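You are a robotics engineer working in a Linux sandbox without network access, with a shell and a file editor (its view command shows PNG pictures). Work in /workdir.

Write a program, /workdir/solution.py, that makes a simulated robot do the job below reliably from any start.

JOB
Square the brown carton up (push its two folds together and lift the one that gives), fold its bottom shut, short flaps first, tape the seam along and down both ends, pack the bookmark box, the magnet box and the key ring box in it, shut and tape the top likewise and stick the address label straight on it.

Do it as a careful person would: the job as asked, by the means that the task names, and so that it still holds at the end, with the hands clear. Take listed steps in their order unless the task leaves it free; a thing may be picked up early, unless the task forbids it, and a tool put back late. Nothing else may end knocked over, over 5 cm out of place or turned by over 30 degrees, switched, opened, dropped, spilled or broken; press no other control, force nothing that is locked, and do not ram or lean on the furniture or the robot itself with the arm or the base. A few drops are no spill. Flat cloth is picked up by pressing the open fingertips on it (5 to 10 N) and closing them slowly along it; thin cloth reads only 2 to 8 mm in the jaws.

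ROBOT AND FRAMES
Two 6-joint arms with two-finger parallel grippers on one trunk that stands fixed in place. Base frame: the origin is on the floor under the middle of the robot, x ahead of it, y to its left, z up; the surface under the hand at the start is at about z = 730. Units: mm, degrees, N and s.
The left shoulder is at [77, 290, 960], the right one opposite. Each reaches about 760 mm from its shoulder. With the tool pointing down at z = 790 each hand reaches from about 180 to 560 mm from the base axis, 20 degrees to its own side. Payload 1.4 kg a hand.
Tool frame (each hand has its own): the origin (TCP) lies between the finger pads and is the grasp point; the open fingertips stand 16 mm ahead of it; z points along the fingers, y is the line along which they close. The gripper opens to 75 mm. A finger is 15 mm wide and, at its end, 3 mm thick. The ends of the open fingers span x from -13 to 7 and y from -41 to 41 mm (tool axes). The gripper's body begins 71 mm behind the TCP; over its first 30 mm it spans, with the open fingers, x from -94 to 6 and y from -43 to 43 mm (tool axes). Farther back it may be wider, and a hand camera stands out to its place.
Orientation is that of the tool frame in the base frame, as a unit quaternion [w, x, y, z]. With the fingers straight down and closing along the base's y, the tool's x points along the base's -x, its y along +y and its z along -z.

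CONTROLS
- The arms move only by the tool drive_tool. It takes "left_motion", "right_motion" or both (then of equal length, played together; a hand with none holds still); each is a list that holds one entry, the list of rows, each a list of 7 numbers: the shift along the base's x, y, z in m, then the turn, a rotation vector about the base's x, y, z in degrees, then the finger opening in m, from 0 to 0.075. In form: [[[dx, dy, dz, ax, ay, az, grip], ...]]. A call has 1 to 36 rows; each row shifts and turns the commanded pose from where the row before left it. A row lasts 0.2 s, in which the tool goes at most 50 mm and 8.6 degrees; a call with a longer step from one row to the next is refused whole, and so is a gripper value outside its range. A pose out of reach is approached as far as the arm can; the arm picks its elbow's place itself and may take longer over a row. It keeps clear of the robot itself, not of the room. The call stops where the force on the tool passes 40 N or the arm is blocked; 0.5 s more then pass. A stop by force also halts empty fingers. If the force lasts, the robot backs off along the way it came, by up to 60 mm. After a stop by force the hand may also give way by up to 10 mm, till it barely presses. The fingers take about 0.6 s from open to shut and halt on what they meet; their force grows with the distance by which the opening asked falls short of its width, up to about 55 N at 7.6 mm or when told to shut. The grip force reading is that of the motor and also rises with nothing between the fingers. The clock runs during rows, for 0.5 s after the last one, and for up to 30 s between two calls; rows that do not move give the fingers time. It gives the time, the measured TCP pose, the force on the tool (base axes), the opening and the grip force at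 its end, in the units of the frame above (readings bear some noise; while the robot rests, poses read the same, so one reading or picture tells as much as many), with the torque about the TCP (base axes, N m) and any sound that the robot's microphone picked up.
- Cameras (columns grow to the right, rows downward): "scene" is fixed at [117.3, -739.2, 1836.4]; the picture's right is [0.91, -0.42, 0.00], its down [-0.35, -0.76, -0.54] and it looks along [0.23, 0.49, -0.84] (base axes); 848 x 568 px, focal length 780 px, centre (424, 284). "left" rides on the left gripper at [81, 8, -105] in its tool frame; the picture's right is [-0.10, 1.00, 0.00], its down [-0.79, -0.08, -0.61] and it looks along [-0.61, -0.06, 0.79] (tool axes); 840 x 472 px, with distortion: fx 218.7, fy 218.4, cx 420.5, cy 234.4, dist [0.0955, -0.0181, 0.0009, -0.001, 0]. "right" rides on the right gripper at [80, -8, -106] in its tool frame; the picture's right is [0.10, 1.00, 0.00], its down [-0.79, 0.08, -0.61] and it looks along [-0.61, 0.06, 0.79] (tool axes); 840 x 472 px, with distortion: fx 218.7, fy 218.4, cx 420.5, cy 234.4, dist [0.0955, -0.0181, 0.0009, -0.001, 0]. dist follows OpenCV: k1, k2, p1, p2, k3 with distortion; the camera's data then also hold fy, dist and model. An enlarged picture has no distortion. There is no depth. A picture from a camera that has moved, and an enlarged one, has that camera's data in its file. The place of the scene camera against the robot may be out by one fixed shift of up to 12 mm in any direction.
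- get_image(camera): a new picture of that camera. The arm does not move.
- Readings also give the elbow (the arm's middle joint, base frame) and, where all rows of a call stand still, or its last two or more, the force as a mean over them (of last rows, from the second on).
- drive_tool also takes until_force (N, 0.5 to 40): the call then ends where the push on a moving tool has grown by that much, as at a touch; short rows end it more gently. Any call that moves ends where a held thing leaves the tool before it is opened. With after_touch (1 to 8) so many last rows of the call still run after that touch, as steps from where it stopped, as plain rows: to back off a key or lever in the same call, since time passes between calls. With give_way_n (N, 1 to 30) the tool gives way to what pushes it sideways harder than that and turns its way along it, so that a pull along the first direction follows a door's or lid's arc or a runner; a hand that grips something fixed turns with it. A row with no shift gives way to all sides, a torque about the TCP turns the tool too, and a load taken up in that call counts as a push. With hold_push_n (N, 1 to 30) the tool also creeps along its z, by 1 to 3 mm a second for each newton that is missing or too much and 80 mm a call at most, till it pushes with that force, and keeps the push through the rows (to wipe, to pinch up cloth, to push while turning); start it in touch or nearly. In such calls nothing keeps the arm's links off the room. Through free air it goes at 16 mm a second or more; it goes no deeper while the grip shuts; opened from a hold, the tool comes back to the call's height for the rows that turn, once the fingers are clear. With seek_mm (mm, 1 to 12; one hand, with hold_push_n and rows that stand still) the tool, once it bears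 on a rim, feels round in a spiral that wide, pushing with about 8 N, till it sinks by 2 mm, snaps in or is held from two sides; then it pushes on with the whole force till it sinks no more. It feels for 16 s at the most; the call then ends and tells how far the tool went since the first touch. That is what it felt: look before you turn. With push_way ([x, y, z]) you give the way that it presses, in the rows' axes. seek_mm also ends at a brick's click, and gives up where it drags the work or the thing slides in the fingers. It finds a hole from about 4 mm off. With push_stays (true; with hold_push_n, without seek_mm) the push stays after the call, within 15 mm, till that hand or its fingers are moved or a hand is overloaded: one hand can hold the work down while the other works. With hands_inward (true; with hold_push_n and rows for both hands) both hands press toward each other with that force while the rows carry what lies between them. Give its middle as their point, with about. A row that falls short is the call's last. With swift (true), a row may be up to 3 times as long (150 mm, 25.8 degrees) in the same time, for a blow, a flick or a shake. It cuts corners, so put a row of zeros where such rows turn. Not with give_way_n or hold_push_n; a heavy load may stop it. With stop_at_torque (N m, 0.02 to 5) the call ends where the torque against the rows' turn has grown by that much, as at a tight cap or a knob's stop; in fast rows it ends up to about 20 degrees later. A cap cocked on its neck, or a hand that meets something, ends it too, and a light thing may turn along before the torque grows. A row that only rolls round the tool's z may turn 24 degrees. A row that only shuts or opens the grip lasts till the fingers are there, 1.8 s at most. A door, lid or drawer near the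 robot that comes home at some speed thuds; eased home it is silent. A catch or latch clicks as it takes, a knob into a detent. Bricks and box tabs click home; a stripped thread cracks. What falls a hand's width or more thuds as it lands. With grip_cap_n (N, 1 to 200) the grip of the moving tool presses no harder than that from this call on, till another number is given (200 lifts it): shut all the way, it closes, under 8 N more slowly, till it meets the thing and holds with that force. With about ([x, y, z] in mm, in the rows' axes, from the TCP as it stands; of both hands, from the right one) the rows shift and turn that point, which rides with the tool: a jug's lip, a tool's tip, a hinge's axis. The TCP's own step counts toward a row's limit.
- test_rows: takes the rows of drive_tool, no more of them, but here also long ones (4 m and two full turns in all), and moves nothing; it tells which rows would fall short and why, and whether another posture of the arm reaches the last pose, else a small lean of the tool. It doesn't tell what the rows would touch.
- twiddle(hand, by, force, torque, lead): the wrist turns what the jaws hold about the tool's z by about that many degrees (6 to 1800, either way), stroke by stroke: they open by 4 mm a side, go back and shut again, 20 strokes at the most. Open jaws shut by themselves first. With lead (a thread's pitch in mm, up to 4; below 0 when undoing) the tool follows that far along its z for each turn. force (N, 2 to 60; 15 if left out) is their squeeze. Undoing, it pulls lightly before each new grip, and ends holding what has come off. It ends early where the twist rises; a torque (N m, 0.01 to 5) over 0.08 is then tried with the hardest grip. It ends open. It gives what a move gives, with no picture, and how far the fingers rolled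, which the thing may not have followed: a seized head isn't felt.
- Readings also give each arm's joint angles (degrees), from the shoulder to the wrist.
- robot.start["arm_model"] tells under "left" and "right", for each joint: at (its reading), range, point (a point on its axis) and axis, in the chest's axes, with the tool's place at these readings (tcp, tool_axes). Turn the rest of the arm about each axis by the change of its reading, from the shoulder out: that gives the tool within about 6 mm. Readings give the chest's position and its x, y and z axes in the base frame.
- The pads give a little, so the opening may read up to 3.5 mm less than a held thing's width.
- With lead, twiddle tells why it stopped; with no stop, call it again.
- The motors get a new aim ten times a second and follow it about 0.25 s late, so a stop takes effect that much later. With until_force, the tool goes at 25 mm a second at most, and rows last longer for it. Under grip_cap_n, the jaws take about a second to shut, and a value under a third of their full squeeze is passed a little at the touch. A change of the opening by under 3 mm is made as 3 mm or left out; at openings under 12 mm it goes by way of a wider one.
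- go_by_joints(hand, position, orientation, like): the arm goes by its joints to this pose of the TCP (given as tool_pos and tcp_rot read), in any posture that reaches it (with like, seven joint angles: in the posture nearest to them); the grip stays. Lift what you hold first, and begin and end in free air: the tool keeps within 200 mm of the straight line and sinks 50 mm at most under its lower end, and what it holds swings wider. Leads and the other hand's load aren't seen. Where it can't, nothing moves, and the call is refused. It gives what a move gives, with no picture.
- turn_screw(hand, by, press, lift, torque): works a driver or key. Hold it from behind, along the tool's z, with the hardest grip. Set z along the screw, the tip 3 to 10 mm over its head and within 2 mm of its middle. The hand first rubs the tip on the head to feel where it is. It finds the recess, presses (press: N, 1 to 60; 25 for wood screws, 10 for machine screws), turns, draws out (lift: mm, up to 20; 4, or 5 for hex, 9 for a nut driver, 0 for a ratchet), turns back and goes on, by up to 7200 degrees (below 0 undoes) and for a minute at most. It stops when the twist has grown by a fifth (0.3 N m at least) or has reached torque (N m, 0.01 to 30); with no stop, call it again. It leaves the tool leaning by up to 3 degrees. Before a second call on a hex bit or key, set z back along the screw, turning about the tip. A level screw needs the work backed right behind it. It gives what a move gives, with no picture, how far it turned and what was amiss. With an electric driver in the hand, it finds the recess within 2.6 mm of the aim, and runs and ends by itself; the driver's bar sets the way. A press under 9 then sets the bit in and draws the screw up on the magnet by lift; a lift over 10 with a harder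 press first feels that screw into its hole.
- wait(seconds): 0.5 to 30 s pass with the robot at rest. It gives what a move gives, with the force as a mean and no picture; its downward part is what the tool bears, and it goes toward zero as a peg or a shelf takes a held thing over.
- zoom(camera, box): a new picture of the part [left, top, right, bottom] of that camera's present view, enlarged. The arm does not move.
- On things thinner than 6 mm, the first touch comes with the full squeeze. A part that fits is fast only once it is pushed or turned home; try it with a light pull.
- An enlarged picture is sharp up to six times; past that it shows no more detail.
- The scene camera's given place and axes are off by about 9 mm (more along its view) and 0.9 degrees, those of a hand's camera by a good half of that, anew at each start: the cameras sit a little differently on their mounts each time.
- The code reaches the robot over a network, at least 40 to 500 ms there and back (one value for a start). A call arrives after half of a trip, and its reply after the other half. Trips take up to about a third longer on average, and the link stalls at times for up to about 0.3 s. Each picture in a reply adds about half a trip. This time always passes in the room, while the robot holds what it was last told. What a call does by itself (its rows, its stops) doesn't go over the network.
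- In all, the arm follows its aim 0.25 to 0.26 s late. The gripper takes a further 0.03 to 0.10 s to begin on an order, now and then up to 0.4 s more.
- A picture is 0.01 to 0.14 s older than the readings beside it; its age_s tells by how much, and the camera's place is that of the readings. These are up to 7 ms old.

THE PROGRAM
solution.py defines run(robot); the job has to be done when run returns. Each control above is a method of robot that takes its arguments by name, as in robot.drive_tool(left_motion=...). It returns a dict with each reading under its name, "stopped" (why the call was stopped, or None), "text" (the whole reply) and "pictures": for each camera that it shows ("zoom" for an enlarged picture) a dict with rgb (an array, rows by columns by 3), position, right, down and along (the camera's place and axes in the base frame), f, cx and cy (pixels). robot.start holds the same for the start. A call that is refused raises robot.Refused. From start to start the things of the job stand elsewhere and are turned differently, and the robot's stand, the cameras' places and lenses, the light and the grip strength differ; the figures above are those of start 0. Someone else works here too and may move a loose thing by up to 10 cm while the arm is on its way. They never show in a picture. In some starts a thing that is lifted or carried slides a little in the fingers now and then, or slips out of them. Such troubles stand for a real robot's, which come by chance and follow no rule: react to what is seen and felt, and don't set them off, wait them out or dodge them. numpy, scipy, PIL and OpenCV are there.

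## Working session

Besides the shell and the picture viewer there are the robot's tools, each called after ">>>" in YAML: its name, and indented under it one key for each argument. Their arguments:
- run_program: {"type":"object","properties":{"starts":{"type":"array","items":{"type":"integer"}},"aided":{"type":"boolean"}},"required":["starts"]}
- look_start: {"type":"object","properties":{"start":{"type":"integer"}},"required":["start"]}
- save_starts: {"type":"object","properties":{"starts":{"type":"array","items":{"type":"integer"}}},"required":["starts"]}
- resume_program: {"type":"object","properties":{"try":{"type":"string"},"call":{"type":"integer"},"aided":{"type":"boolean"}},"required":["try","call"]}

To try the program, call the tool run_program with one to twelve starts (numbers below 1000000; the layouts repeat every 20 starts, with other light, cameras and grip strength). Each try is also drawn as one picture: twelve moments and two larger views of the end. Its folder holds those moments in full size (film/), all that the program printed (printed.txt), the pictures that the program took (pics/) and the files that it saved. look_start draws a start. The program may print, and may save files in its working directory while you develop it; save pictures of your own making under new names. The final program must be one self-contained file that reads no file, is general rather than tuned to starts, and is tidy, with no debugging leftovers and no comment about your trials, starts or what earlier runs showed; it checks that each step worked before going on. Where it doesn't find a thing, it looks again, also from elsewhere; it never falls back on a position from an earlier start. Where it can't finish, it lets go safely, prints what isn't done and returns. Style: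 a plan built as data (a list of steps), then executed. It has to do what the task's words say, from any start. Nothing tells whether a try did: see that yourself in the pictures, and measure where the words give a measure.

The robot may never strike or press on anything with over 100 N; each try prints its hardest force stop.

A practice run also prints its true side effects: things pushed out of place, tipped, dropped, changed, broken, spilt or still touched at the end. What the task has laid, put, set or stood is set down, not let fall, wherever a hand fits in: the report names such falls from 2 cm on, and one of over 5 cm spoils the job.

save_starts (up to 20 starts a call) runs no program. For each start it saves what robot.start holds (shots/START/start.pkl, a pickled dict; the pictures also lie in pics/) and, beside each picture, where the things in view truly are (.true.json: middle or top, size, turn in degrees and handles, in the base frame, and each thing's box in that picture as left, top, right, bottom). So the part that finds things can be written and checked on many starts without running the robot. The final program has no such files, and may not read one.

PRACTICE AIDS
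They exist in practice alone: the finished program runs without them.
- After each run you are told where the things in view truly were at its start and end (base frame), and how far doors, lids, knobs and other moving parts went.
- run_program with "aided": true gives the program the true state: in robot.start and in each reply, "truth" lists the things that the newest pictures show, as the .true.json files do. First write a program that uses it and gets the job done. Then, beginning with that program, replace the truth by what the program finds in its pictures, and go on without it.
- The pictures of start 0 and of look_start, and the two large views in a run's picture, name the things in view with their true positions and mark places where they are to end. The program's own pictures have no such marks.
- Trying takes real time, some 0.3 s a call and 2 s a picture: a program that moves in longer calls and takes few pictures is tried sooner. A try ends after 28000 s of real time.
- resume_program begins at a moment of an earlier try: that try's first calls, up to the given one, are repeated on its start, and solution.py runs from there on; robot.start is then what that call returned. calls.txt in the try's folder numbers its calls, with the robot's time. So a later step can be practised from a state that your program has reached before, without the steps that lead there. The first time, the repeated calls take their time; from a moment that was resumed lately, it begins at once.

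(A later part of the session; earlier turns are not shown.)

View /workdir/w/m0.png

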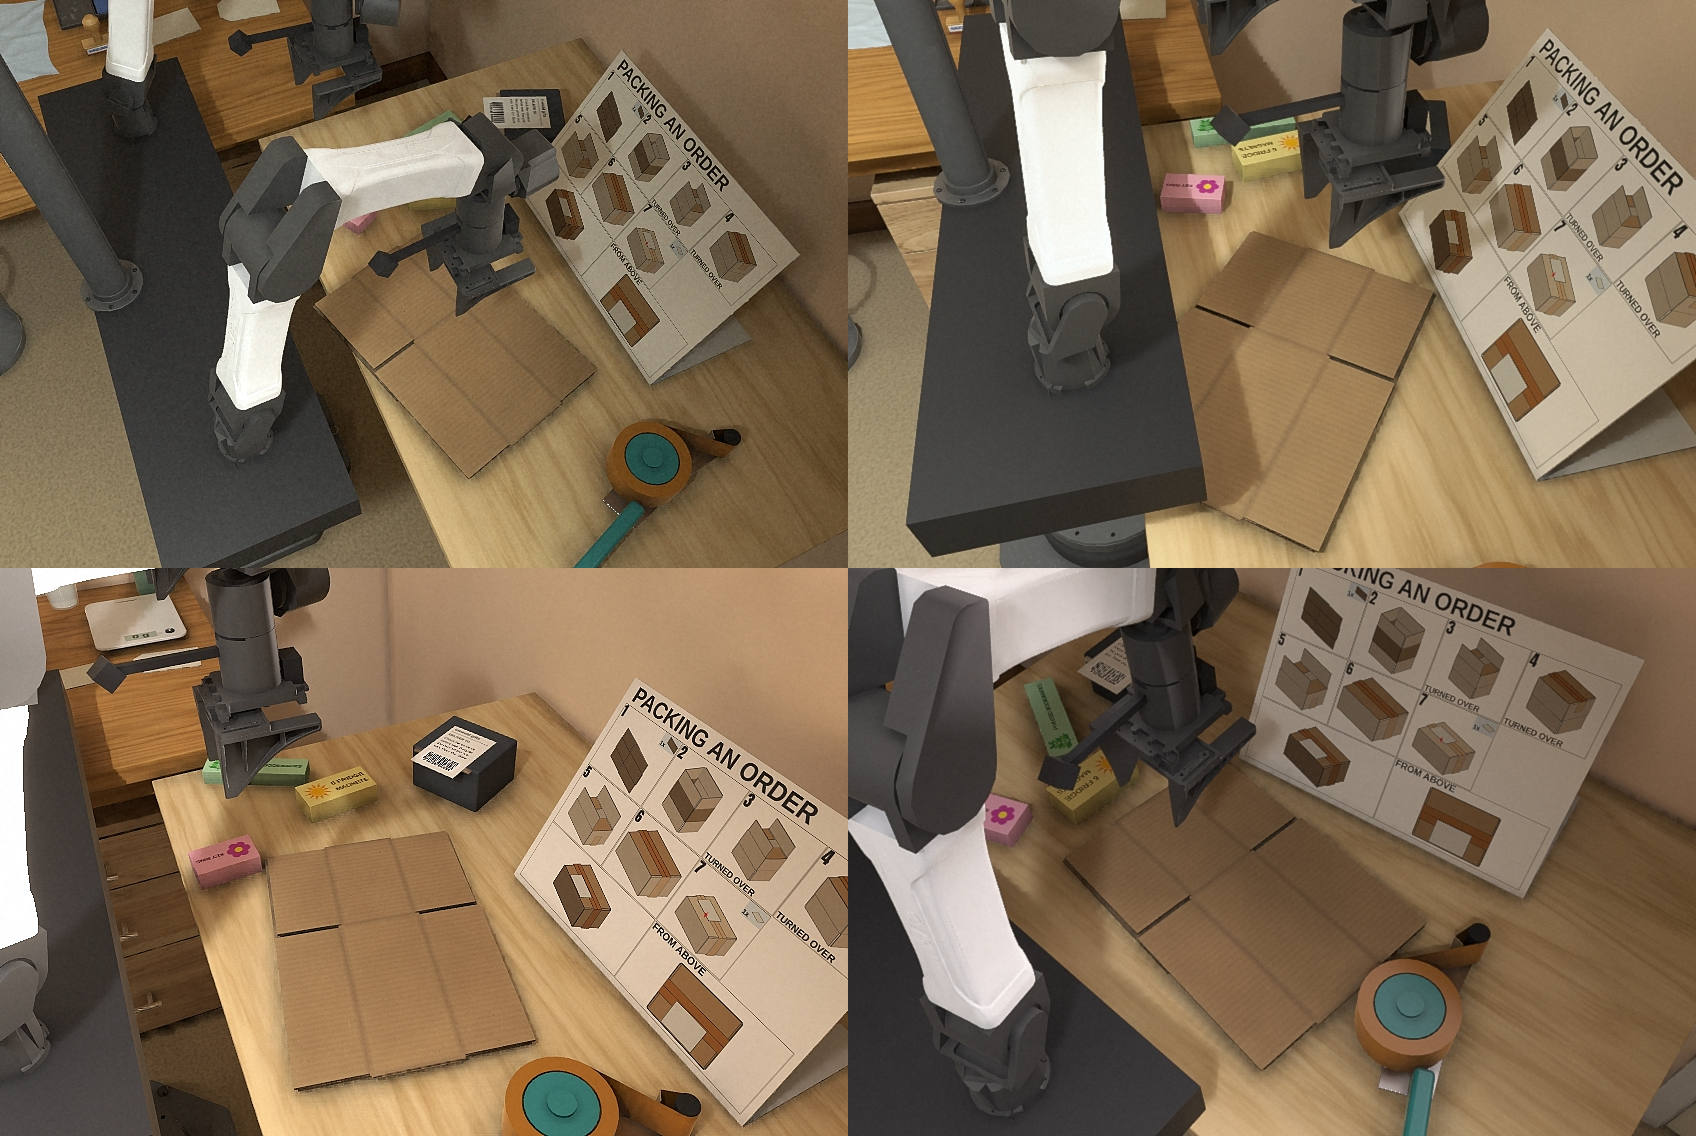

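```bash
cd /workdir; cat > solution.py <<'EOF'
import numpy as np, json
from PIL import Image
def run(robot):
    print(json.dumps(robot.start.get('truth'), indent=0)[:100])
    for t in robot.start.get('truth', []): print(t)
    for i,b in enumerate([[400,0,620,147],[580,30,800,177],[400,120,620,267],[560,170,780,317],[460,320,680,467],[480,420,680,553],[220,70,330,143],[130,130,240,203]]):
        r=robot.zoom(camera='scene', box=b)
    print(r['text'])
    print([m for m in dir(robot) if not m.startswith('_')])
EOF
```

```text
(no output)
```

>>> run_program:
  starts: [3]
  aided: true

```text
start 3: the program ran to its end; ended at 1 s after 8 calls; force stops 0; side effects: none; picture: runs/002_start3/film.png
truly, at the start (base frame, mm): brown carton middle [402.0, -186.0, 732.0], turned -97.0 degrees; bookmark box middle [434.0, 128.0, 742.0], turned 64.0 degrees; brown carton inside top [358.0, -180.0, 813.0], turned -97.0 degrees; magnet box middle [391.0, -8.0, 746.0], turned 178.0 degrees; key ring box middle [268.0, 52.0, 744.0], turned 111.0 degrees; address label middle [547.0, 83.0, 805.0], turned -87.0 degrees; brown carton front bottom flap middle [312.0, -175.0, 732.0], turned to 0.0 degrees (shut 90.0, open 0.0); brown carton left bottom flap middle [319.0, -145.0, 738.0], turned to 0.0 degrees (shut 90.0, open 0.0); brown carton left wall middle [406.0, -156.0, 738.0], turned to 2.0 degrees (shut 90.0, open 0.0); brown carton back bottom flap middle [292.0, -333.0, 741.0], turned to 0.0 degrees (shut 90.0, open 0.0); brown carton back wall middle [383.0, -345.0, 741.0], turned to 178.0 degrees (shut 90.0, open 0.0); brown carton right bottom flap middle [292.0, -364.0, 735.0], turned to -0.0 degrees (shut 90.0, open 0.0); brown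 carton right wall middle [379.0, -375.0, 735.0], turned to 2.0 degrees (shut 90.0, open 0.0); brown carton left top flap middle [493.0, -167.0, 738.0], turned to 0.0 degrees (shut 90.0, open 0.0); brown carton front top flap middle [493.0, -197.0, 732.0], turned to 0.0 degrees (shut 90.0, open 0.0); brown carton back top flap middle [474.0, -356.0, 741.0], turned to 0.0 degrees (shut 90.0, open 0.0)
truly, at the end (base frame, mm): brown carton middle [402.0, -186.0, 732.0], turned -97.0 degrees; bookmark box middle [434.0, 128.0, 742.0], turned 64.0 degrees; brown carton inside top [358.0, -180.0, 813.0], turned -97.0 degrees; magnet box middle [391.0, -8.0, 746.0], turned 178.0 degrees; key ring box middle [268.0, 52.0, 744.0], turned 111.0 degrees; address label middle [547.0, 83.0, 805.0], turned -87.0 degrees; brown carton front bottom flap middle [312.0, -175.0, 732.0], turned to 0.0 degrees (shut 90.0, open 0.0); brown carton left bottom flap middle [319.0, -145.0, 738.0], turned to 0.0 degrees (shut 90.0, open 0.0); brown carton left wall middle [406.0, -156.0, 738.0], turned to 2.0 degrees (shut 90.0, open 0.0); brown carton back bottom flap middle [292.0, -333.0, 741.0], turned to 0.0 degrees (shut 90.0, open 0.0); brown carton back wall middle [383.0, -345.0, 741.0], turned to 178.0 degrees (shut 90.0, open 0.0); brown carton right bottom flap middle [292.0, -364.0, 735.0], turned to -0.0 degrees (shut 90.0, open 0.0); brown carton right wall middle [379.0, -375.0, 735.0], turned to 2.0 degrees (shut 90.0, open 0.0); brown carton left top flap middle [493.0, -167.0, 738.0], turned to 0.0 degrees (shut 90.0, open 0.0); brown carton front top flap middle [493.0, -197.0, 732.0], turned to 0.0 degrees (shut 90.0, open 0.0); brown carton back top flap middle [474.0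, -356.0, 741.0], turned to 0.0 degrees (shut 90.0, open 0.0)
truly, parts that move: brown carton front bottom flap turns from 90 (shut) to 0 (open) degrees: 0 at the start, 0 to 0 on the way, 0 at the end; brown carton left bottom flap turns from 90 (shut) to 0 (open) degrees: 0 at the start, 0 to 0 on the way, 0 at the end; brown carton left wall turns from 90 (shut) to 0 (open) degrees: 2 at the start, 2 to 2 on the way, 2 at the end; brown carton back bottom flap turns from 90 (shut) to 0 (open) degrees: 0 at the start, 0 to 0 on the way, 0 at the end; brown carton back wall turns from 90 (shut) to 0 (open) degrees: 178 at the start, 178 to 178 on the way, 178 at the end; brown carton right bottom flap turns from 90 (shut) to 0 (open) degrees: -0 at the start, -0 to -0 on the way, -0 at the end; brown carton right wall turns from 90 (shut) to 0 (open) degrees: 2 at the start, 2 to 2 on the way, 2 at the end; brown carton left top flap turns from 90 (shut) to 0 (open) degrees: 0 at the start, 0 to 0 on the way, 0 at the end
 box', 'centre': [268.0, 52.0, 744.0], 'size': [85.0, 52.0, 28.0], 'yaw': 111.0, 'tilt': 0, 'foot_top_z': [730.0, 758.0]}
{'name': 'address label', 'centre': [547.0, 83.0, 805.0], 'size': [76.0, 114.0, 0.0], 'yaw': -87.0, 'tilt': 0, 'foot_top_z': [804.0, 806.0]}
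{'name': 'brown carton front bottom flap', 'centre': [312.0, -175.0, 732.0], 'handles': [[284.0, -135.0, 732.0]], 'moves': 'turns', 'axis': [0.12, 0.99, 0.0], 'pivot': [352.0, -180.0, 732.0], 'now': 0.0, 'shut_open': [90.0, 0.0]}
{'name': 'brown carton left bottom flap', 'centre': [319.0, -145.0, 738.0], 'handles': [[284.0, -167.0, 739.0]], 'moves': 'turns', 'axis': [-0.12, -0.99, 0.03], 'pivot': [360.0, -150.0, 738.0], 'now': 0.0, 'shut_open': [90.0, 0.0]}
{'name': 'brown carton left wall', 'centre': [406.0, -156.0, 738.0], 'moves': 'turns', 'axis': [-0.99, 0.12, 0.0], 'pivot': [396.0, -235.0, 739.0], 'now': 2.0, 'shut_open': [90.0, 0.0]}
{'name': 'brown carton back bottom flap', 'centre': [292.0, -333.0, 741.0], 'handles': [[256.0, -365.0, 741.0]], 'moves': 'turns', 'axis': [-0.12, -0.99, 0.0], 'pivot': [333.0, -338.0, 741.0], 'now': 0.0, 'shut_open': [90.0, 0.0]}
{'name': 'brown carton back wall', 'centre': [383.0, -345.0, 741.0], 'moves': 'turns', 'axis': [-0.99, 0.12, 0.0], 'pivot': [369.0, -454.0, 739.0], 'now': 178.0, 'shut_open': [90.0, 0.0]}
{'name': 'brown carton right bottom flap', 'centre': [292.0, -364.0, 735.0], 'handles': [[263.0, -334.0, 734.0]], 'moves': 'turns', 'axis': [0.12, 0.99, -0.03], 'pivot': [333.0, -369.0, 735.0], 'now': -0.0, 'shut_open': [90.0, 0.0]}
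{'name': 'brown carton right wall', 'centre': [379.0, -375.0, 735.0], 'moves': 'turns', 'axis': [-0.99, 0.12, 0.0], 'pivot': [389.0, -295.0, 733.0], 'now': 2.0, 'shut_open': [90.0, 0.0]}
{'name': 'brown carton left top flap', 'centre': [493.0, -167.0, 738.0], 'handles': [[525.0, -170.0, 738.0]], 'moves': 'turns', 'axis': [0.12, 0.99, -0.03], 'pivot': [452.0, -162.0, 738.0], 'now': 0.0, 'shut_open': [90.0, 0.0]}
{'name': 'brown carton front top flap', 'centre': [493.0, -197.0, 732.0], 'handles': [[525.0, -201.0, 732.0]], 'moves': 'turns', 'axis': [-0.12, -0.99, 0.0], 'pivot': [453.0, -192.0, 732.0], 'now': 0.0, 'shut_open': [90.0, 0.0]}
{'name': 'brown carton back top flap', 'centre': [474.0, -356.0, 741.0], 'handles': [[506.0, -360.0, 741.0]], 'moves': 'turns', 'axis': [0.12, 0.99, 0.0], 'pivot': [433.0, -351.0, 741.0], 'now': 0.0, 'shut_open': [90.0, 0.0]}
7.71 times; it has an f, cx and cy of its own
['Refused', 'start']
```

```bash
cd /workdir; ls -R runs/002_start3; cat runs/002_start3/calls.txt; python3 -c "
from PIL import Image
import glob
fs=sorted(glob.glob('runs/002_start3/pics/*zoom.png'))
im=Image.new('RGB',(848*2,568*2))
for i,f in enumerate(fs[:4]):
    a=Image.open(f); print(a.size); im.paste(a,((i%2)*848,(i//2)*568))
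im.save('w/a.png')
im=Image.new('RGB',(848*2,568*2))
for i,f in enumerate(fs[4:8]):
    a=Image.open(f); print(a.size); im.paste(a,((i%2)*848,(i//2)*568))
im.save('w/b.png')
"
```

```text
runs/002_start3:
calls.txt
film
film.png
pics
printed.txt
solution.py

runs/002_start3/film:
00_0s.png
01_0s.png
02_0s.png
03_0s.png
04_0s.png
05_0s.png
06_1s.png
07_1s.png
08_1s.png
09_1s.png
10_1s.png
11_1s.png

runs/002_start3/pics:
000_left.json
000_left.png
000_right.json
000_right.png
000_scene.json
000_scene.png
001_zoom.json
001_zoom.png
002_zoom.json
002_zoom.png
003_zoom.json
003_zoom.png
004_zoom.json
004_zoom.png
005_zoom.json
005_zoom.png
006_zoom.json
006_zoom.png
007_zoom.json
007_zoom.png
008_zoom.json
008_zoom.png
1 0.1 s zoom
2 0.2 s zoom
3 0.3 s zoom
4 0.4 s zoom
5 0.5 s zoom
6 0.6 s zoom
7 0.7 s zoom
8 0.8 s zoom
(848, 568)
(848, 568)
(848, 568)
(848, 568)
(848, 568)
(848, 568)
(848, 568)
(848, 568)
```

View /workdir/w/a.png

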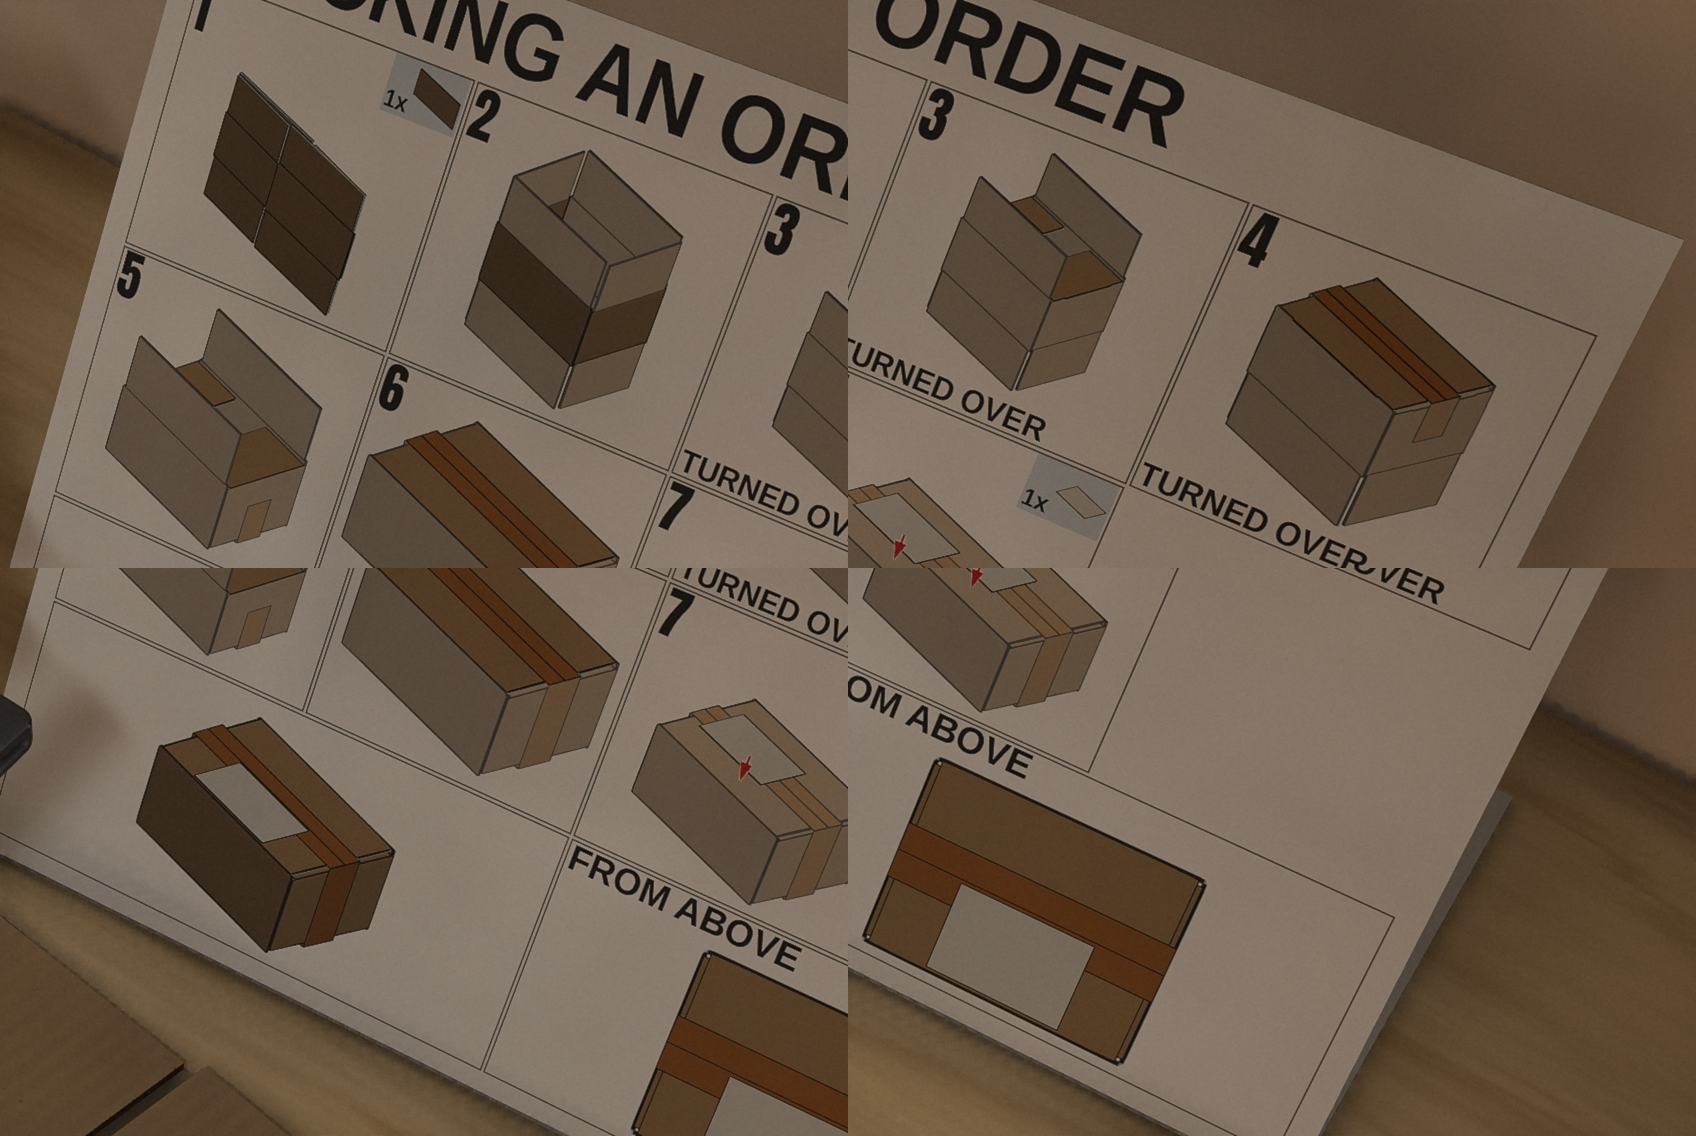

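View /workdir/w/b.png

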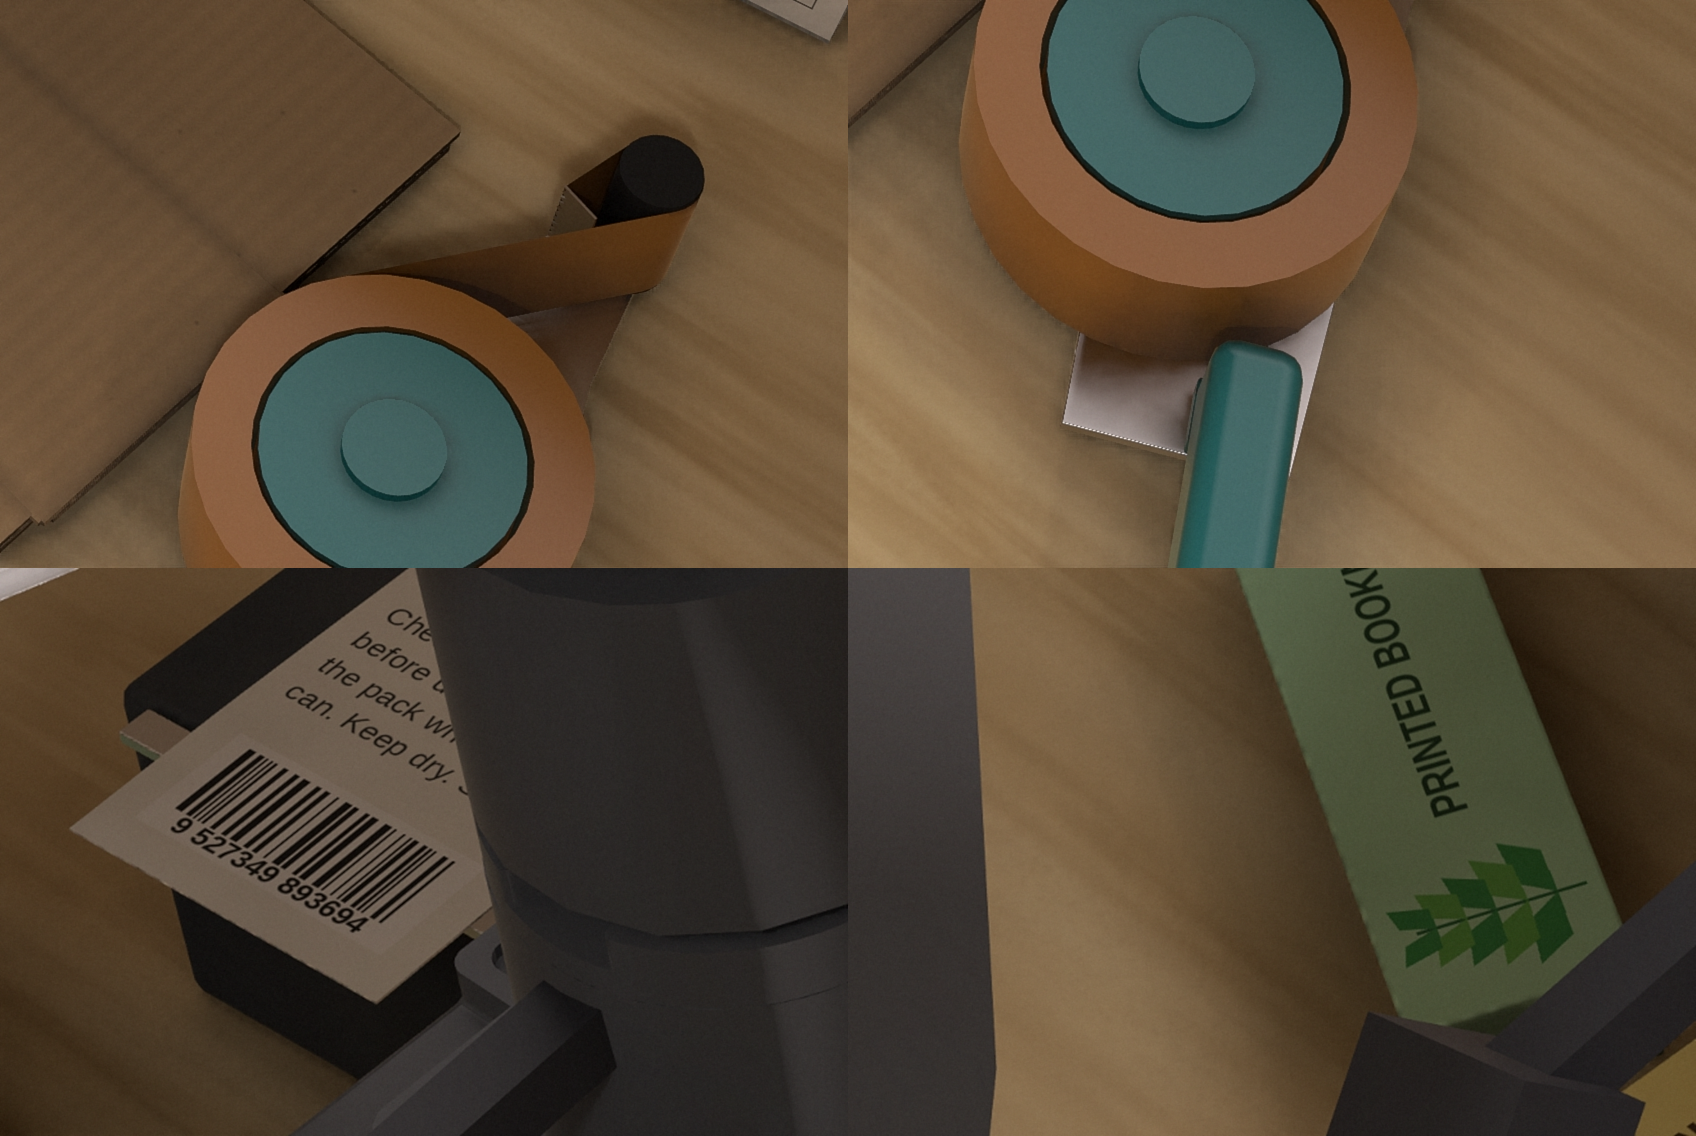

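View /workdir/runs/002_start3/film.png

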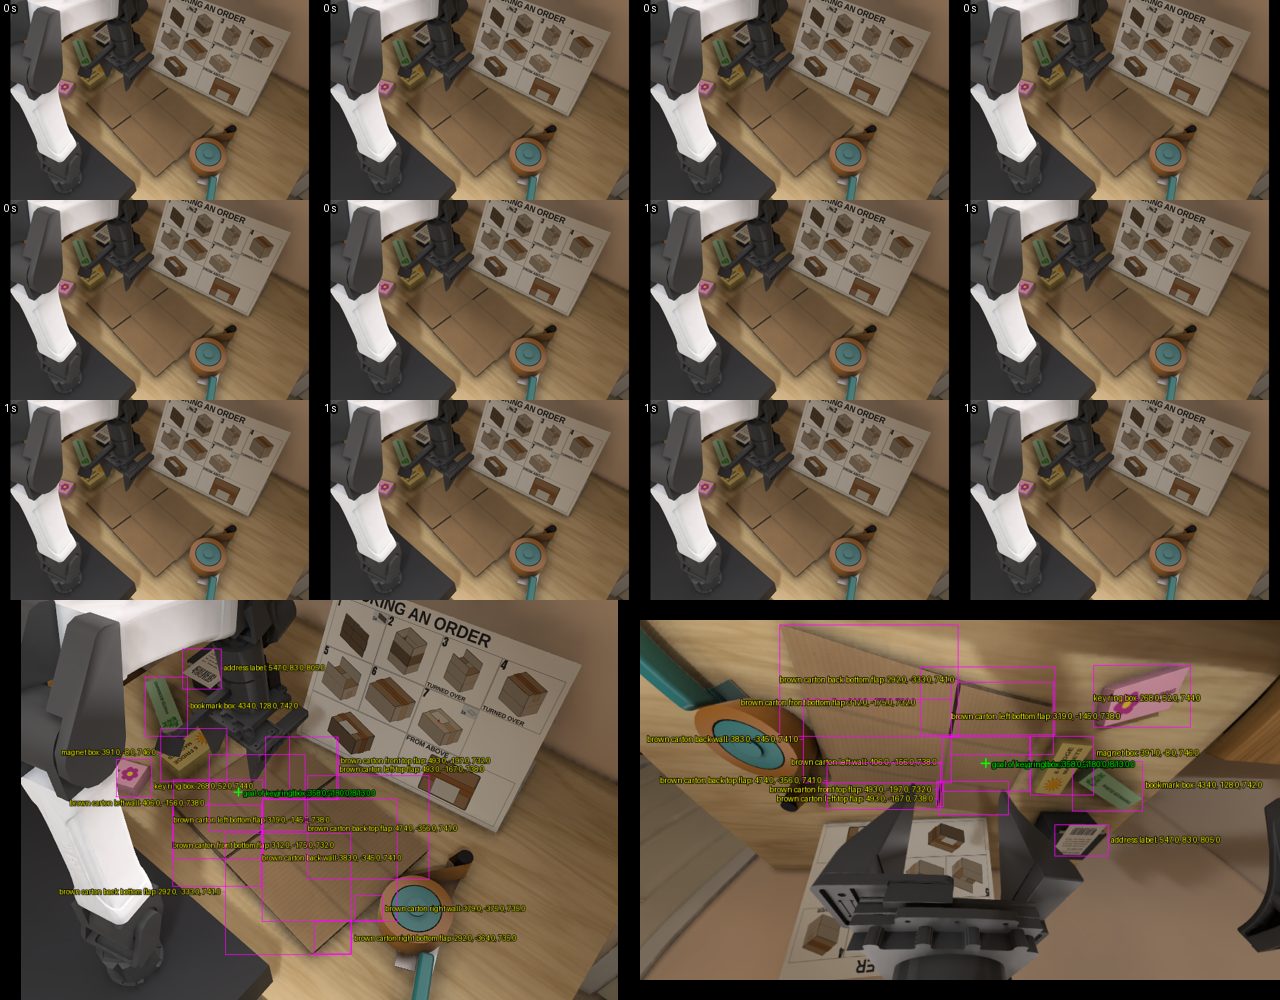

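```bash
cd /workdir; python3 -c "
from PIL import Image
im=Image.new('RGB',(424*4,284*4))
for i in range(16):
    im.paste(Image.open(f'shots/{4+i}/pics/000_scene.png').resize((424,284),Image.LANCZOS),((i%4)*424,(i//4)*284))
im.save('w/a.png')
import pickle
for s in range(20):
    S=pickle.load(open(f'shots/{s}/start.pkl','rb'))
    print(s,S['scene']['position'],S['scene']['along'],S['scene']['f'],S['chest position'],S['left_tool_pos'],S['right_tool_pos'],S['left']['f'])
"
```

```text
Traceback (most recent call last):
  File "<string>", line 10, in <module>
    print(s,S['scene']['position'],S['scene']['along'],S['scene']['f'],S['chest position'],S['left_tool_pos'],S['right_tool_pos'],S['left']['f'])
            ~^^^^^^^^^
KeyError: 'scene'
```

View /workdir/w/a.png

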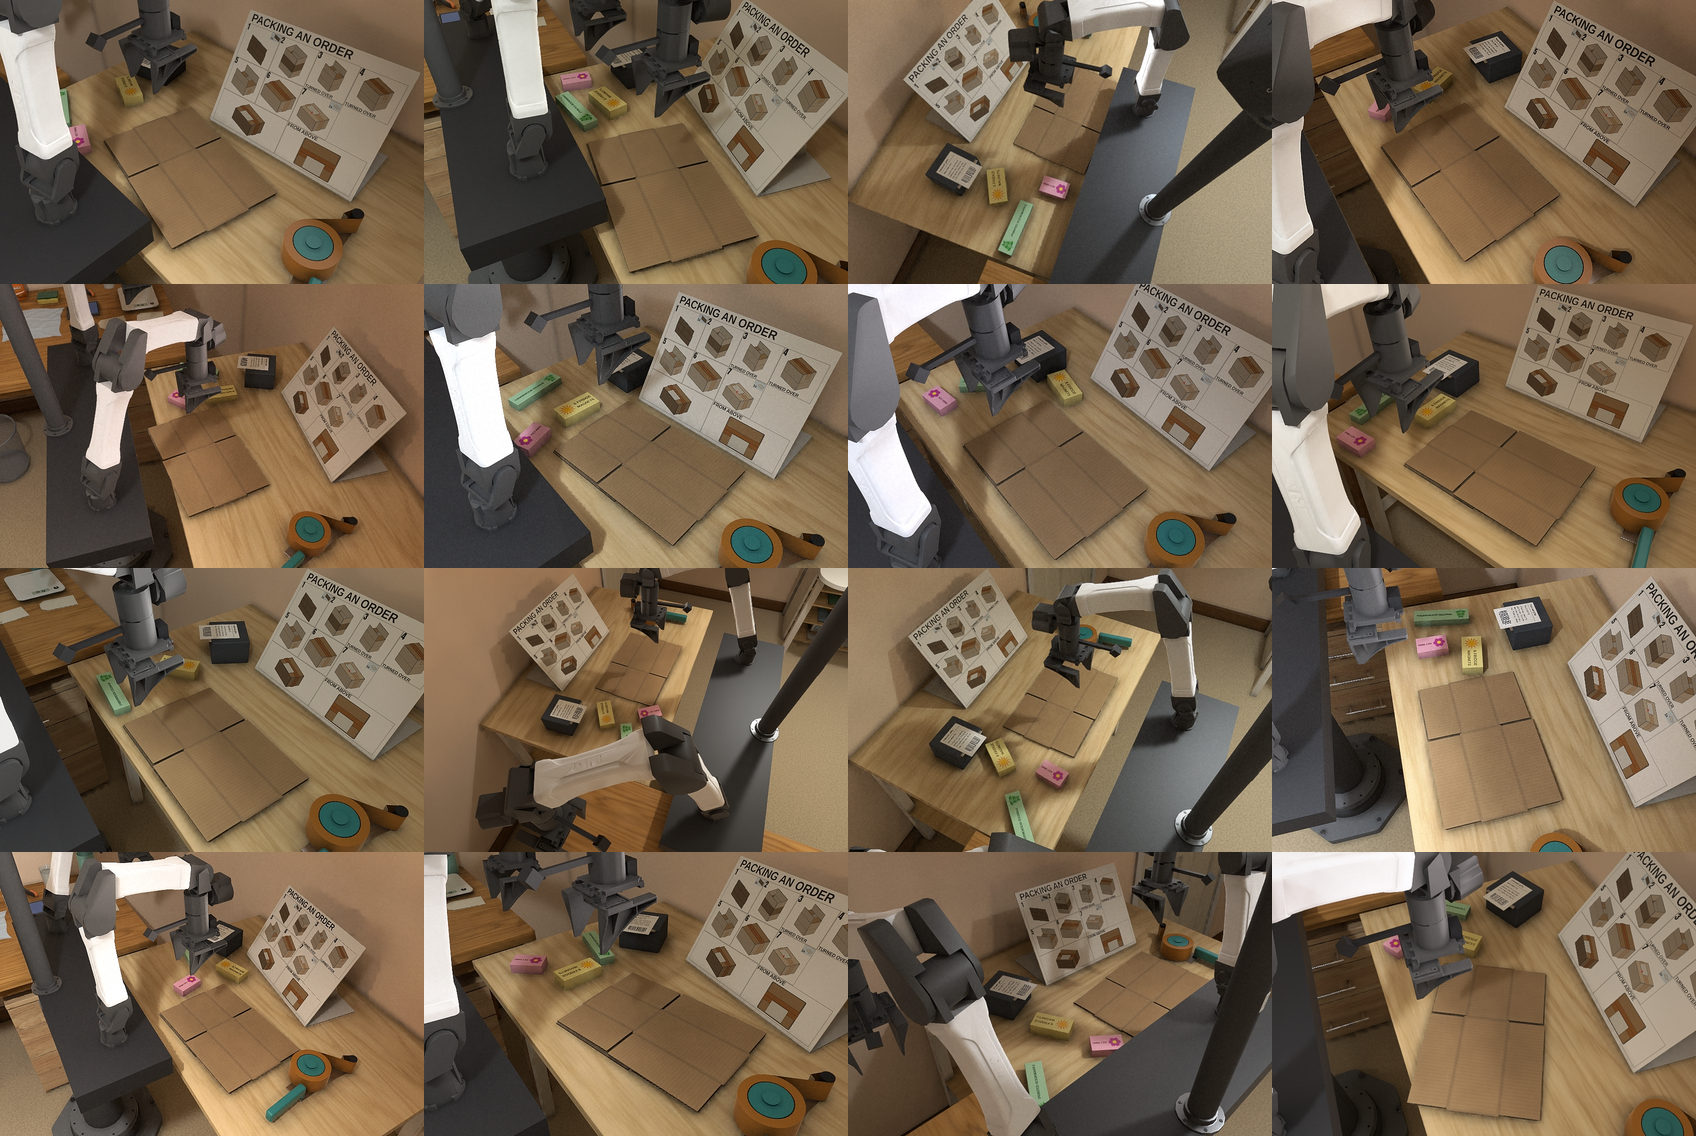

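```bash
cd /workdir; python3 -c "
import pickle
for s in range(20):
    S=pickle.load(open(f'shots/{s}/start.pkl','rb'));P=S['pictures']
    print(s,P['scene']['position'],P['scene']['along'],P['scene']['f'],S['chest position'],S['left_tool_pos'],S['right_tool_pos'],P['left']['f'],P['right']['f'])
import numpy as np
from scipy.spatial.transform import Rotation as Rot
np.set_printoptions(precision=2,suppress=True,linewidth=200)
# bring model to zero configuration
for s in [0,1,5]:
  S=pickle.load(open(f'shots/{s}/start.pkl','rb'))
  for h in ['left','right']:
    m=S['arm_model'][h]
    idx=[0,1,3,4,5,6]
    P=np.array(m['point'])[idx];A=np.array(m['axis'])[idx];at=np.array(m['at'])[idx]
    tcp=np.array(m['tcp']);T=np.array(m['tool_axes']).T
    q=np.array([0,0,90,0,90,0.])
    for j in range(6):
        R=Rot.from_rotvec(A[j]/np.linalg.norm(A[j])*np.radians(q[j]-at[j])).as_matrix()
        for k in range(j+1,6):
            P[k]=P[j]+R@(P[k]-P[j]);A[k]=R@A[k]
        tcp=P[j]+R@(tcp-P[j]);T=R@T
    print(h,P.tolist() and P.round(1).tolist(),A.round(3).tolist(),tcp,T.round(3).tolist())
"; python3 -c "import cv2,scipy,numpy;print(cv2.__version__,scipy.__version__,numpy.__version__)"; python3 -c "import matplotlib"; python3 -c "import mujoco"; which gcc g++
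```

```text
0 [ 117.3 -739.2 1836.4] [ 0.228   0.4903 -0.8412] 780.3 [0.0, 0.1, 959.7] [311.6, 124.8, 974.1] [369.9, -244.3, 945.7] 218.7 218.7
1 [ 147.  -746.6 1424.5] [ 0.1692  0.6546 -0.7368] 743.8 [0.1, -0.0, 959.9] [262.8, 72.9, 991.7] [319.9, -233.1, 945.4] 218.7 218.7
2 [ 238.8 -819.5 1452.6] [ 0.2905  0.6848 -0.6684] 780.3 [0.0, -0.1, 960.0] [341.7, 506.6, 945.4] [310.4, -125.3, 991.6] 218.7 218.7
3 [  38.7 -630.7 1534.9] [ 0.4496  0.3839 -0.8065] 780.3 [0.1, -0.0, 959.9] [319.4, 101.2, 945.6] [326.9, -222.0, 945.5] 218.7 218.7
4 [ -49.9 -789.8 1423.9] [ 0.5186  0.5238 -0.6758] 780.3 [0.1, -0.1, 959.8] [375.1, 450.6, 945.4] [326.4, -221.5, 968.0] 218.7 218.7
5 [  25.7 -842.4 1390.2] [ 0.3056  0.6755 -0.6711] 780.3 [-0.1, 0.0, 960.0] [274.4, -3.3, 945.7] [305.3, -307.4, 945.5] 218.7 218.7
6 [ 131.2  289.1 1776.3] [ 0.1399 -0.3922 -0.9092] 677.7 [0.0, 0.1, 960.1] [370.2, 458.2, 943.6] [281.6, -180.8, 1013.8] 218.7 218.7
7 [ 195.3 -636.9 1519. ] [ 0.3341  0.5305 -0.7791] 780.3 [0.1, -0.0, 959.9] [252.5, 470.4, 966.8] [319.1, -97.7, 946.2] 218.7 218.7
8 [ 178.8 -890.2 1703.4] [ 0.1831  0.6489 -0.7385] 780.3 [0.2, -0.0, 959.8] [240.1, 484.0, 986.0] [324.9, -82.3, 945.9] 218.7 218.7
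9 [   8.3 -739.  1403. ] [ 0.4684  0.5569 -0.6859] 780.3 [-0.0, 0.0, 960.1] [300.6, 395.2, 979.1] [317.1, -234.3, 1010.1] 218.7 218.7
10 [  80.3 -645.  1485.7] [ 0.4097  0.5224 -0.7478] 780.3 [-0.0, -0.1, 959.9] [270.5, 453.1, 996.9] [289.4, -164.4, 1000.8] 218.7 218.7
11 [ -19.4 -626.9 1418.1] [ 0.6061  0.4648 -0.6455] 780.3 [-0.1, -0.1, 960.1] [276.9, 436.1, 980.4] [291.2, -164.5, 984.4] 218.7 218.7
12 [ 130.2 -776.6 1406.5] [ 0.4089  0.6065 -0.6819] 762.4 [0.0, -0.2, 959.8] [291.1, 416.7, 1001.2] [315.3, -237.7, 945.7] 218.7 218.7
13 [ 152.2  562.1 1627.5] [ 0.2143 -0.5253 -0.8235] 547.2 [0.2, 0.0, 960.0] [352.7, 492.2, 943.6] [385.9, -232.0, 945.2] 218.7 218.7
14 [  98.2  439.3 1713.8] [ 0.2813 -0.5453 -0.7896] 726.5 [-0.2, 0.1, 959.9] [374.9, 456.6, 945.9] [366.9, -255.4, 945.9] 218.7 218.7
15 [ 398.6 -729.1 1581.9] [ 0.1276  0.5173 -0.8462] 780.3 [0.0, 0.1, 959.9] [368.5, 461.8, 946.4] [285.0, -173.0, 1013.0] 218.7 218.7
16 [  -68.9 -1023.4  1630.2] [ 0.3768  0.6424 -0.6673] 780.3 [-0.1, -0.0, 959.9] [385.9, 428.4, 943.7] [284.9, -273.1, 1004.2] 218.7 218.7
17 [  73.6 -766.2 1303. ] [ 0.4804  0.651  -0.5877] 780.3 [0.1, 0.1, 960.1] [318.9, 104.8, 945.5] [345.0, -260.1, 998.7] 218.7 218.7
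18 [-176.1  470.1 1475.5] [ 0.5861 -0.5183 -0.6228] 754.1 [-0.2, 0.1, 960.1] [395.9, 398.5, 942.8] [330.5, -399.7, 986.8] 218.7 218.7
19 [ 322.1 -614.5 1497.2] [ 0.2235  0.5578 -0.7993] 780.3 [0.1, -0.1, 959.9] [293.6, 160.8, 1022.2] [364.9, -149.5, 945.9] 218.7 218.7
left [[60.0, 300.0, -40.9], [80.0, 300.0, 0.0], [80.0, 300.0, 264.0], [325.0, 300.0, 324.0], [399.0, 300.0, 363.6], [434.3, 300.0, 324.0]] [[0.0, 0.0, -1.0], [-0.0, 1.0, 0.0], [-0.0, 1.0, 0.0], [-0.0, 1.0, 0.0], [0.0, 0.0, 1.0], [-1.0, -0.0, 0.0]] [565.33 300.05 280.02] [[-0.0, 0.0, 1.0], [0.0, 1.0, 0.0], [-1.0, 0.0, -0.0]]
right [[60.0, -300.0, -40.9], [80.0, -300.0, -0.0], [80.0, -300.0, 264.0], [325.0, -300.0, 324.0], [399.1, -299.9, 363.5], [434.3, -300.0, 324.0]] [[0.0, 0.0, 1.0], [-0.0, 1.0, 0.0], [-0.0, 1.0, -0.0], [-0.0, 1.0, -0.0], [-0.0, -0.0, -1.0], [1.0, -0.0, -0.0]] [ 565.42 -300.    279.92] [[-0.0, 0.0, 1.0], [-0.0, 1.0, -0.0], [-1.0, -0.0, -0.0]]
left [[60.0, 300.0, -40.9], [80.0, 300.0, -0.0], [80.0, 300.0, 264.0], [324.9, 300.0, 324.0], [398.9, 300.0, 363.6], [434.2, 300.0, 324.1]] [[0.0, 0.0, -1.0], [-0.0, 1.0, 0.0], [-0.0, 1.0, 0.0], [-0.0, 1.0, 0.0], [-0.0, -0.0, 1.0], [-1.0, -0.0, -0.0]] [565.23 300.08 280.05] [[0.0, -0.0, 1.0], [0.0, 1.0, 0.0], [-1.0, 0.0, 0.0]]
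right [[60.0, -300.0, -40.9], [80.0, -299.9, 0.0], [80.0, -299.9, 264.0], [325.0, -300.0, 324.0], [399.0, -300.0, 363.5], [434.3, -300.0, 324.1]] [[0.0, 0.0, 1.0], [-0.0, 1.0, 0.0], [-0.0, 1.0, 0.0], [-0.0, 1.0, -0.0], [-0.0, -0.0, -1.0], [1.0, 0.0, -0.0]] [ 565.31 -299.95  280.02] [[-0.0, -0.0, 1.0], [-0.0, 1.0, 0.0], [-1.0, -0.0, -0.0]]
left [[60.0, 300.0, -40.9], [80.0, 299.9, 0.0], [80.0, 300.0, 264.0], [325.0, 300.0, 324.0], [399.0, 300.0, 363.5], [434.3, 300.0, 324.0]] [[0.0, 0.0, -1.0], [0.0, 1.0, 0.0], [0.0, 1.0, 0.0], [0.0, 1.0, 0.0], [0.0, -0.0, 1.0], [-1.0, 0.0, 0.0]] [565.35 299.96 279.99] [[-0.0, 0.0, 1.0], [-0.0, 1.0, -0.0], [-1.0, 0.0, -0.0]]
right [[60.0, -300.0, -40.9], [80.0, -299.9, 0.0], [80.0, -300.0, 264.0], [325.0, -299.9, 324.0], [398.9, -300.0, 363.5], [434.3, -300.0, 323.9]] [[0.0, 0.0, 1.0], [-0.0, 1.0, 0.0], [-0.0, 1.0, 0.0], [-0.0, 1.0, -0.0], [-0.0, -0.0, -1.0], [1.0, 0.0, 0.0]] [ 565.23 -300.02  279.96] [[-0.0, -0.0, 1.0], [-0.0, 1.0, 0.0], [-1.0, -0.0, 0.0]]
4.12.0 1.16.1 2.3.5Traceback (most recent call last):
  File "<string>", line 1, in <module>
    import matplotlib
ModuleNotFoundError: No module named 'matplotlib'
which: no gcc in (/usr/local/sbin:/usr/local/bin:/usr/sbin:/usr/bin:/sbin:/bin)
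which: no g++ in (/usr/local/sbin:/usr/local/bin:/usr/sbin:/usr/bin:/sbin:/bin)
```

```bash
mkdir -p /workdir/dev; cd /workdir/dev; cat > kin.py <<'EOF'
import numpy as np
from scipy.spatial.transform import Rotation as Rot
np.set_printoptions(precision=1,suppress=True,linewidth=200)
BASE={'left':np.array([60.,300.,960.]),'right':np.array([60.,-300.,960.])}
LIM=np.array([[-148,173],[-88,118],[2,175],[-88,88],[2,178],[-118,118]],float)
def rv(v): return Rot.from_rotvec(np.radians(np.asarray(v,float))).as_matrix()
def Rz(a): return rv([0,0,a])
def Ry(a): return rv([0,a,0])
def Rx(a): return rv([a,0,0])
def unit(v):
    v=np.asarray(v,float); return v/np.linalg.norm(v)
def quat2R(q): return Rot.from_quat([q[1],q[2],q[3],q[0]]).as_matrix()
def R2quat(R):
    q=Rot.from_matrix(R).as_quat(); return [q[3],q[0],q[1],q[2]]
def frame(z,x):
    z=unit(z); x=np.asarray(x,float); x=unit(x-z*(x@z)); return np.column_stack([x,np.cross(z,x),z])
DOWN=frame([0,0,-1],[-1,0,0])
T0=np.array([[0,0,1],[0,1,0],[-1,0,0.]])
def fk(h,q,full=False):
    s=1 if h=='right' else -1
    R=Rz(s*q[0]); p=BASE[h]+R@[20,0,0]; pts=[p]
    R=R@Ry(q[1]); p=p+R@[0,0,264]; pts.append(p)
    R=R@Ry(q[2]-90); p=p+R@[245,0,60]; pts.append(p)
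    R=R@Ry(q[3]); p=p+R@[74,0,0]; pts.append(p)
    R=R@Rz(-s*(q[4]-90))@Rx(s*q[5]); p=p+R@[166.3,0,-44]; pts.append(p)
    return (p,R@T0,pts) if full else (p,R@T0)
def ik(h,p,R):
    """joint angles and the least margin to a limit (deg); None when out of reach"""
    s=1 if h=='right' else -1
    w=np.asarray(p,float)-44*R[:,0]-166.3*R[:,2]-BASE[h]
    a=np.degrees(np.arctan2(w[1],w[0])); Q=Rz(-a); w=Q@w; z=Q@R[:,2]
    pitch=np.degrees(np.arctan2(-z[2],z[0])); yaw=np.degrees(np.arcsin(np.clip(z[1],-1,1)))
    r=w[0]-20-74*np.cos(np.radians(pitch)); hgt=w[2]+74*np.sin(np.radians(pitch))
    d=np.hypot(r,hgt); L1=264; L2=np.hypot(245,60)
    c=(d*d-L1*L1-L2*L2)/(2*L1*L2)
    if abs(c)>1: return None,-(d-L1-L2)/3-10
    e=np.degrees(np.arccos(c))
    q2=np.degrees(np.arctan2(r,hgt))-np.degrees(np.arctan2(L2*np.sin(np.radians(e)),L1+L2*c))
    q3=e+np.degrees(np.arctan2(60,245))
    q4=(pitch-(q2+q3-90)+180)%360-180
    M=(Rz(a)@Ry(pitch)@Rz(yaw)).T@R@T0.T
    q=np.array([s*a,q2,q3,q4,90-s*yaw,s*np.degrees(np.arctan2(M[2,1],M[1,1]))])
    return q,min((q-LIM[:,0]).min(),(LIM[:,1]-q).min(),e)
if __name__=='__main__':
    import pickle
    for s in range(5):
        S=pickle.load(open(f'/workdir/shots/{s}/start.pkl','rb'))
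        for h in BASE:
            q=np.array(S[h+'_joint angles'])[[0,1,3,4,5,6]]
            p,R=fk(h,q); print(p-S[h+'_tool_pos'],Rot.from_matrix(R.T@quat2R(S[h+'_tcp_rot'])).magnitude()*57.3, ik(h,S[h+'_tool_pos'],quat2R(S[h+'_tcp_rot']))[0]-q)
EOF
python3 kin.py
cat > t1.py <<'EOF'
def run(robot):
    import time
    r=robot.start
    def show(r,tag):
        print(tag,r['time_s'],r['stopped'],r['left_tool_pos'],r['right_tool_pos'],r['right_tcp_rot'],r['right_contact_force'],list(r.get('pictures',{}).keys()), 'truth' in r)
    show(r,'start')
    for i in range(3):
        r=robot.drive_tool(right_motion=[[[0,0,0,0,0,0,0.075]]*2]); show(r,'still')
    print(r['text'])
    for i in range(4):
        r=robot.drive_tool(right_motion=[[[0.025,0,-0.01,0,0,0,0.075]]*2]); show(r,'fwd')
    for i in range(3):
        r=robot.drive_tool(right_motion=[[[0,0,0,0,0,0,0.075]]*2]); show(r,'still')
    for i in range(4):
        r=robot.drive_tool(right_motion=[[[-0.025,0,0.01,0,0,0,0.075]]*2]); show(r,'back')
    for i in range(6):
        r=robot.drive_tool(right_motion=[[[0.002,0,0,0,0,0,0.075]]]); show(r,'small')
    r=robot.drive_tool(right_motion=[[[0,0,-0.02,0,0,0,0]]*10]); show(r,'down')
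    r=robot.drive_tool(right_motion=[[[0,0,-0.005,0,0,0,0]]*20],until_force=5); show(r,'touch')
    print(r['text'])
    for i in range(3):
        r=robot.drive_tool(right_motion=[[[0,0,0,0,0,0,0]]*2]); show(r,'still')
    for i in range(4):
        r=robot.drive_tool(right_motion=[[[0,0,-0.003,0,0,0,0]]*1]); show(r,'press')
    for i in range(6):
        r=robot.drive_tool(right_motion=[[[0,0,0.003,0,0,0,0]]*1]); show(r,'rel')
    r=robot.drive_tool(right_motion=[[[0,0,0.02,0,0,0,0]]*5]); show(r,'up')
    r=robot.test_rows(right_motion=[[[0.5,0,0.02,0,0,0,0]]]); print(r['text'])
    r=robot.get_image(camera='right'); print(r.keys(), r['text'])
    r=robot.wait(seconds=0.5); print(r.keys())
EOF
cat kin.py | sed '/^if __name__/,$d' > ../solution.py; cat t1.py >> ../solution.py
```

```text
[-0.2  0.  -0.3] 0.09473422188273545 [-0.  -0.  -0.   0.  -0.1 -0.1]
[-0.3 -0.1  0.3] 0.16031304526534773 [ 0.1  0.1 -0.1 -0.   0.1 -0.1]
[ 0.  -0.1  0. ] 0.06350332756030175 [-0.  -0.1  0.1 -0.1 -0.  -0.1]
[-0.1 -0.3 -0.3] 0.1791168487594356 [ 0.  -0.1 -0.  -0.  -0.  -0.1]
[-0.4  0.1 -0.4] 0.10804125602332243 [ 0.   0.  -0.1  0.1 -0.1  0. ]
[ 0.1  0.1 -0.1] 0.03875292818403296 [-0. -0.  0.  0. -0. -0.]
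[ 0.  -0.1  0.1] 0.11010312277182491 [-0.   0.1 -0.1  0.1 -0.1 -0.1]
[-0.1 -0.5 -0.2] 0.10204205603036855 [ 0.1 -0.  -0.  -0.   0.   0.1]
[-0.  -0.2  0. ] 0.0709124509123236 [-0.1  0.1 -0.1  0.  -0.1 -0. ]
[-0.  -0.4 -0.3] 0.0938568743439805 [ 0.  -0.1 -0.  -0.  -0.   0. ]
```

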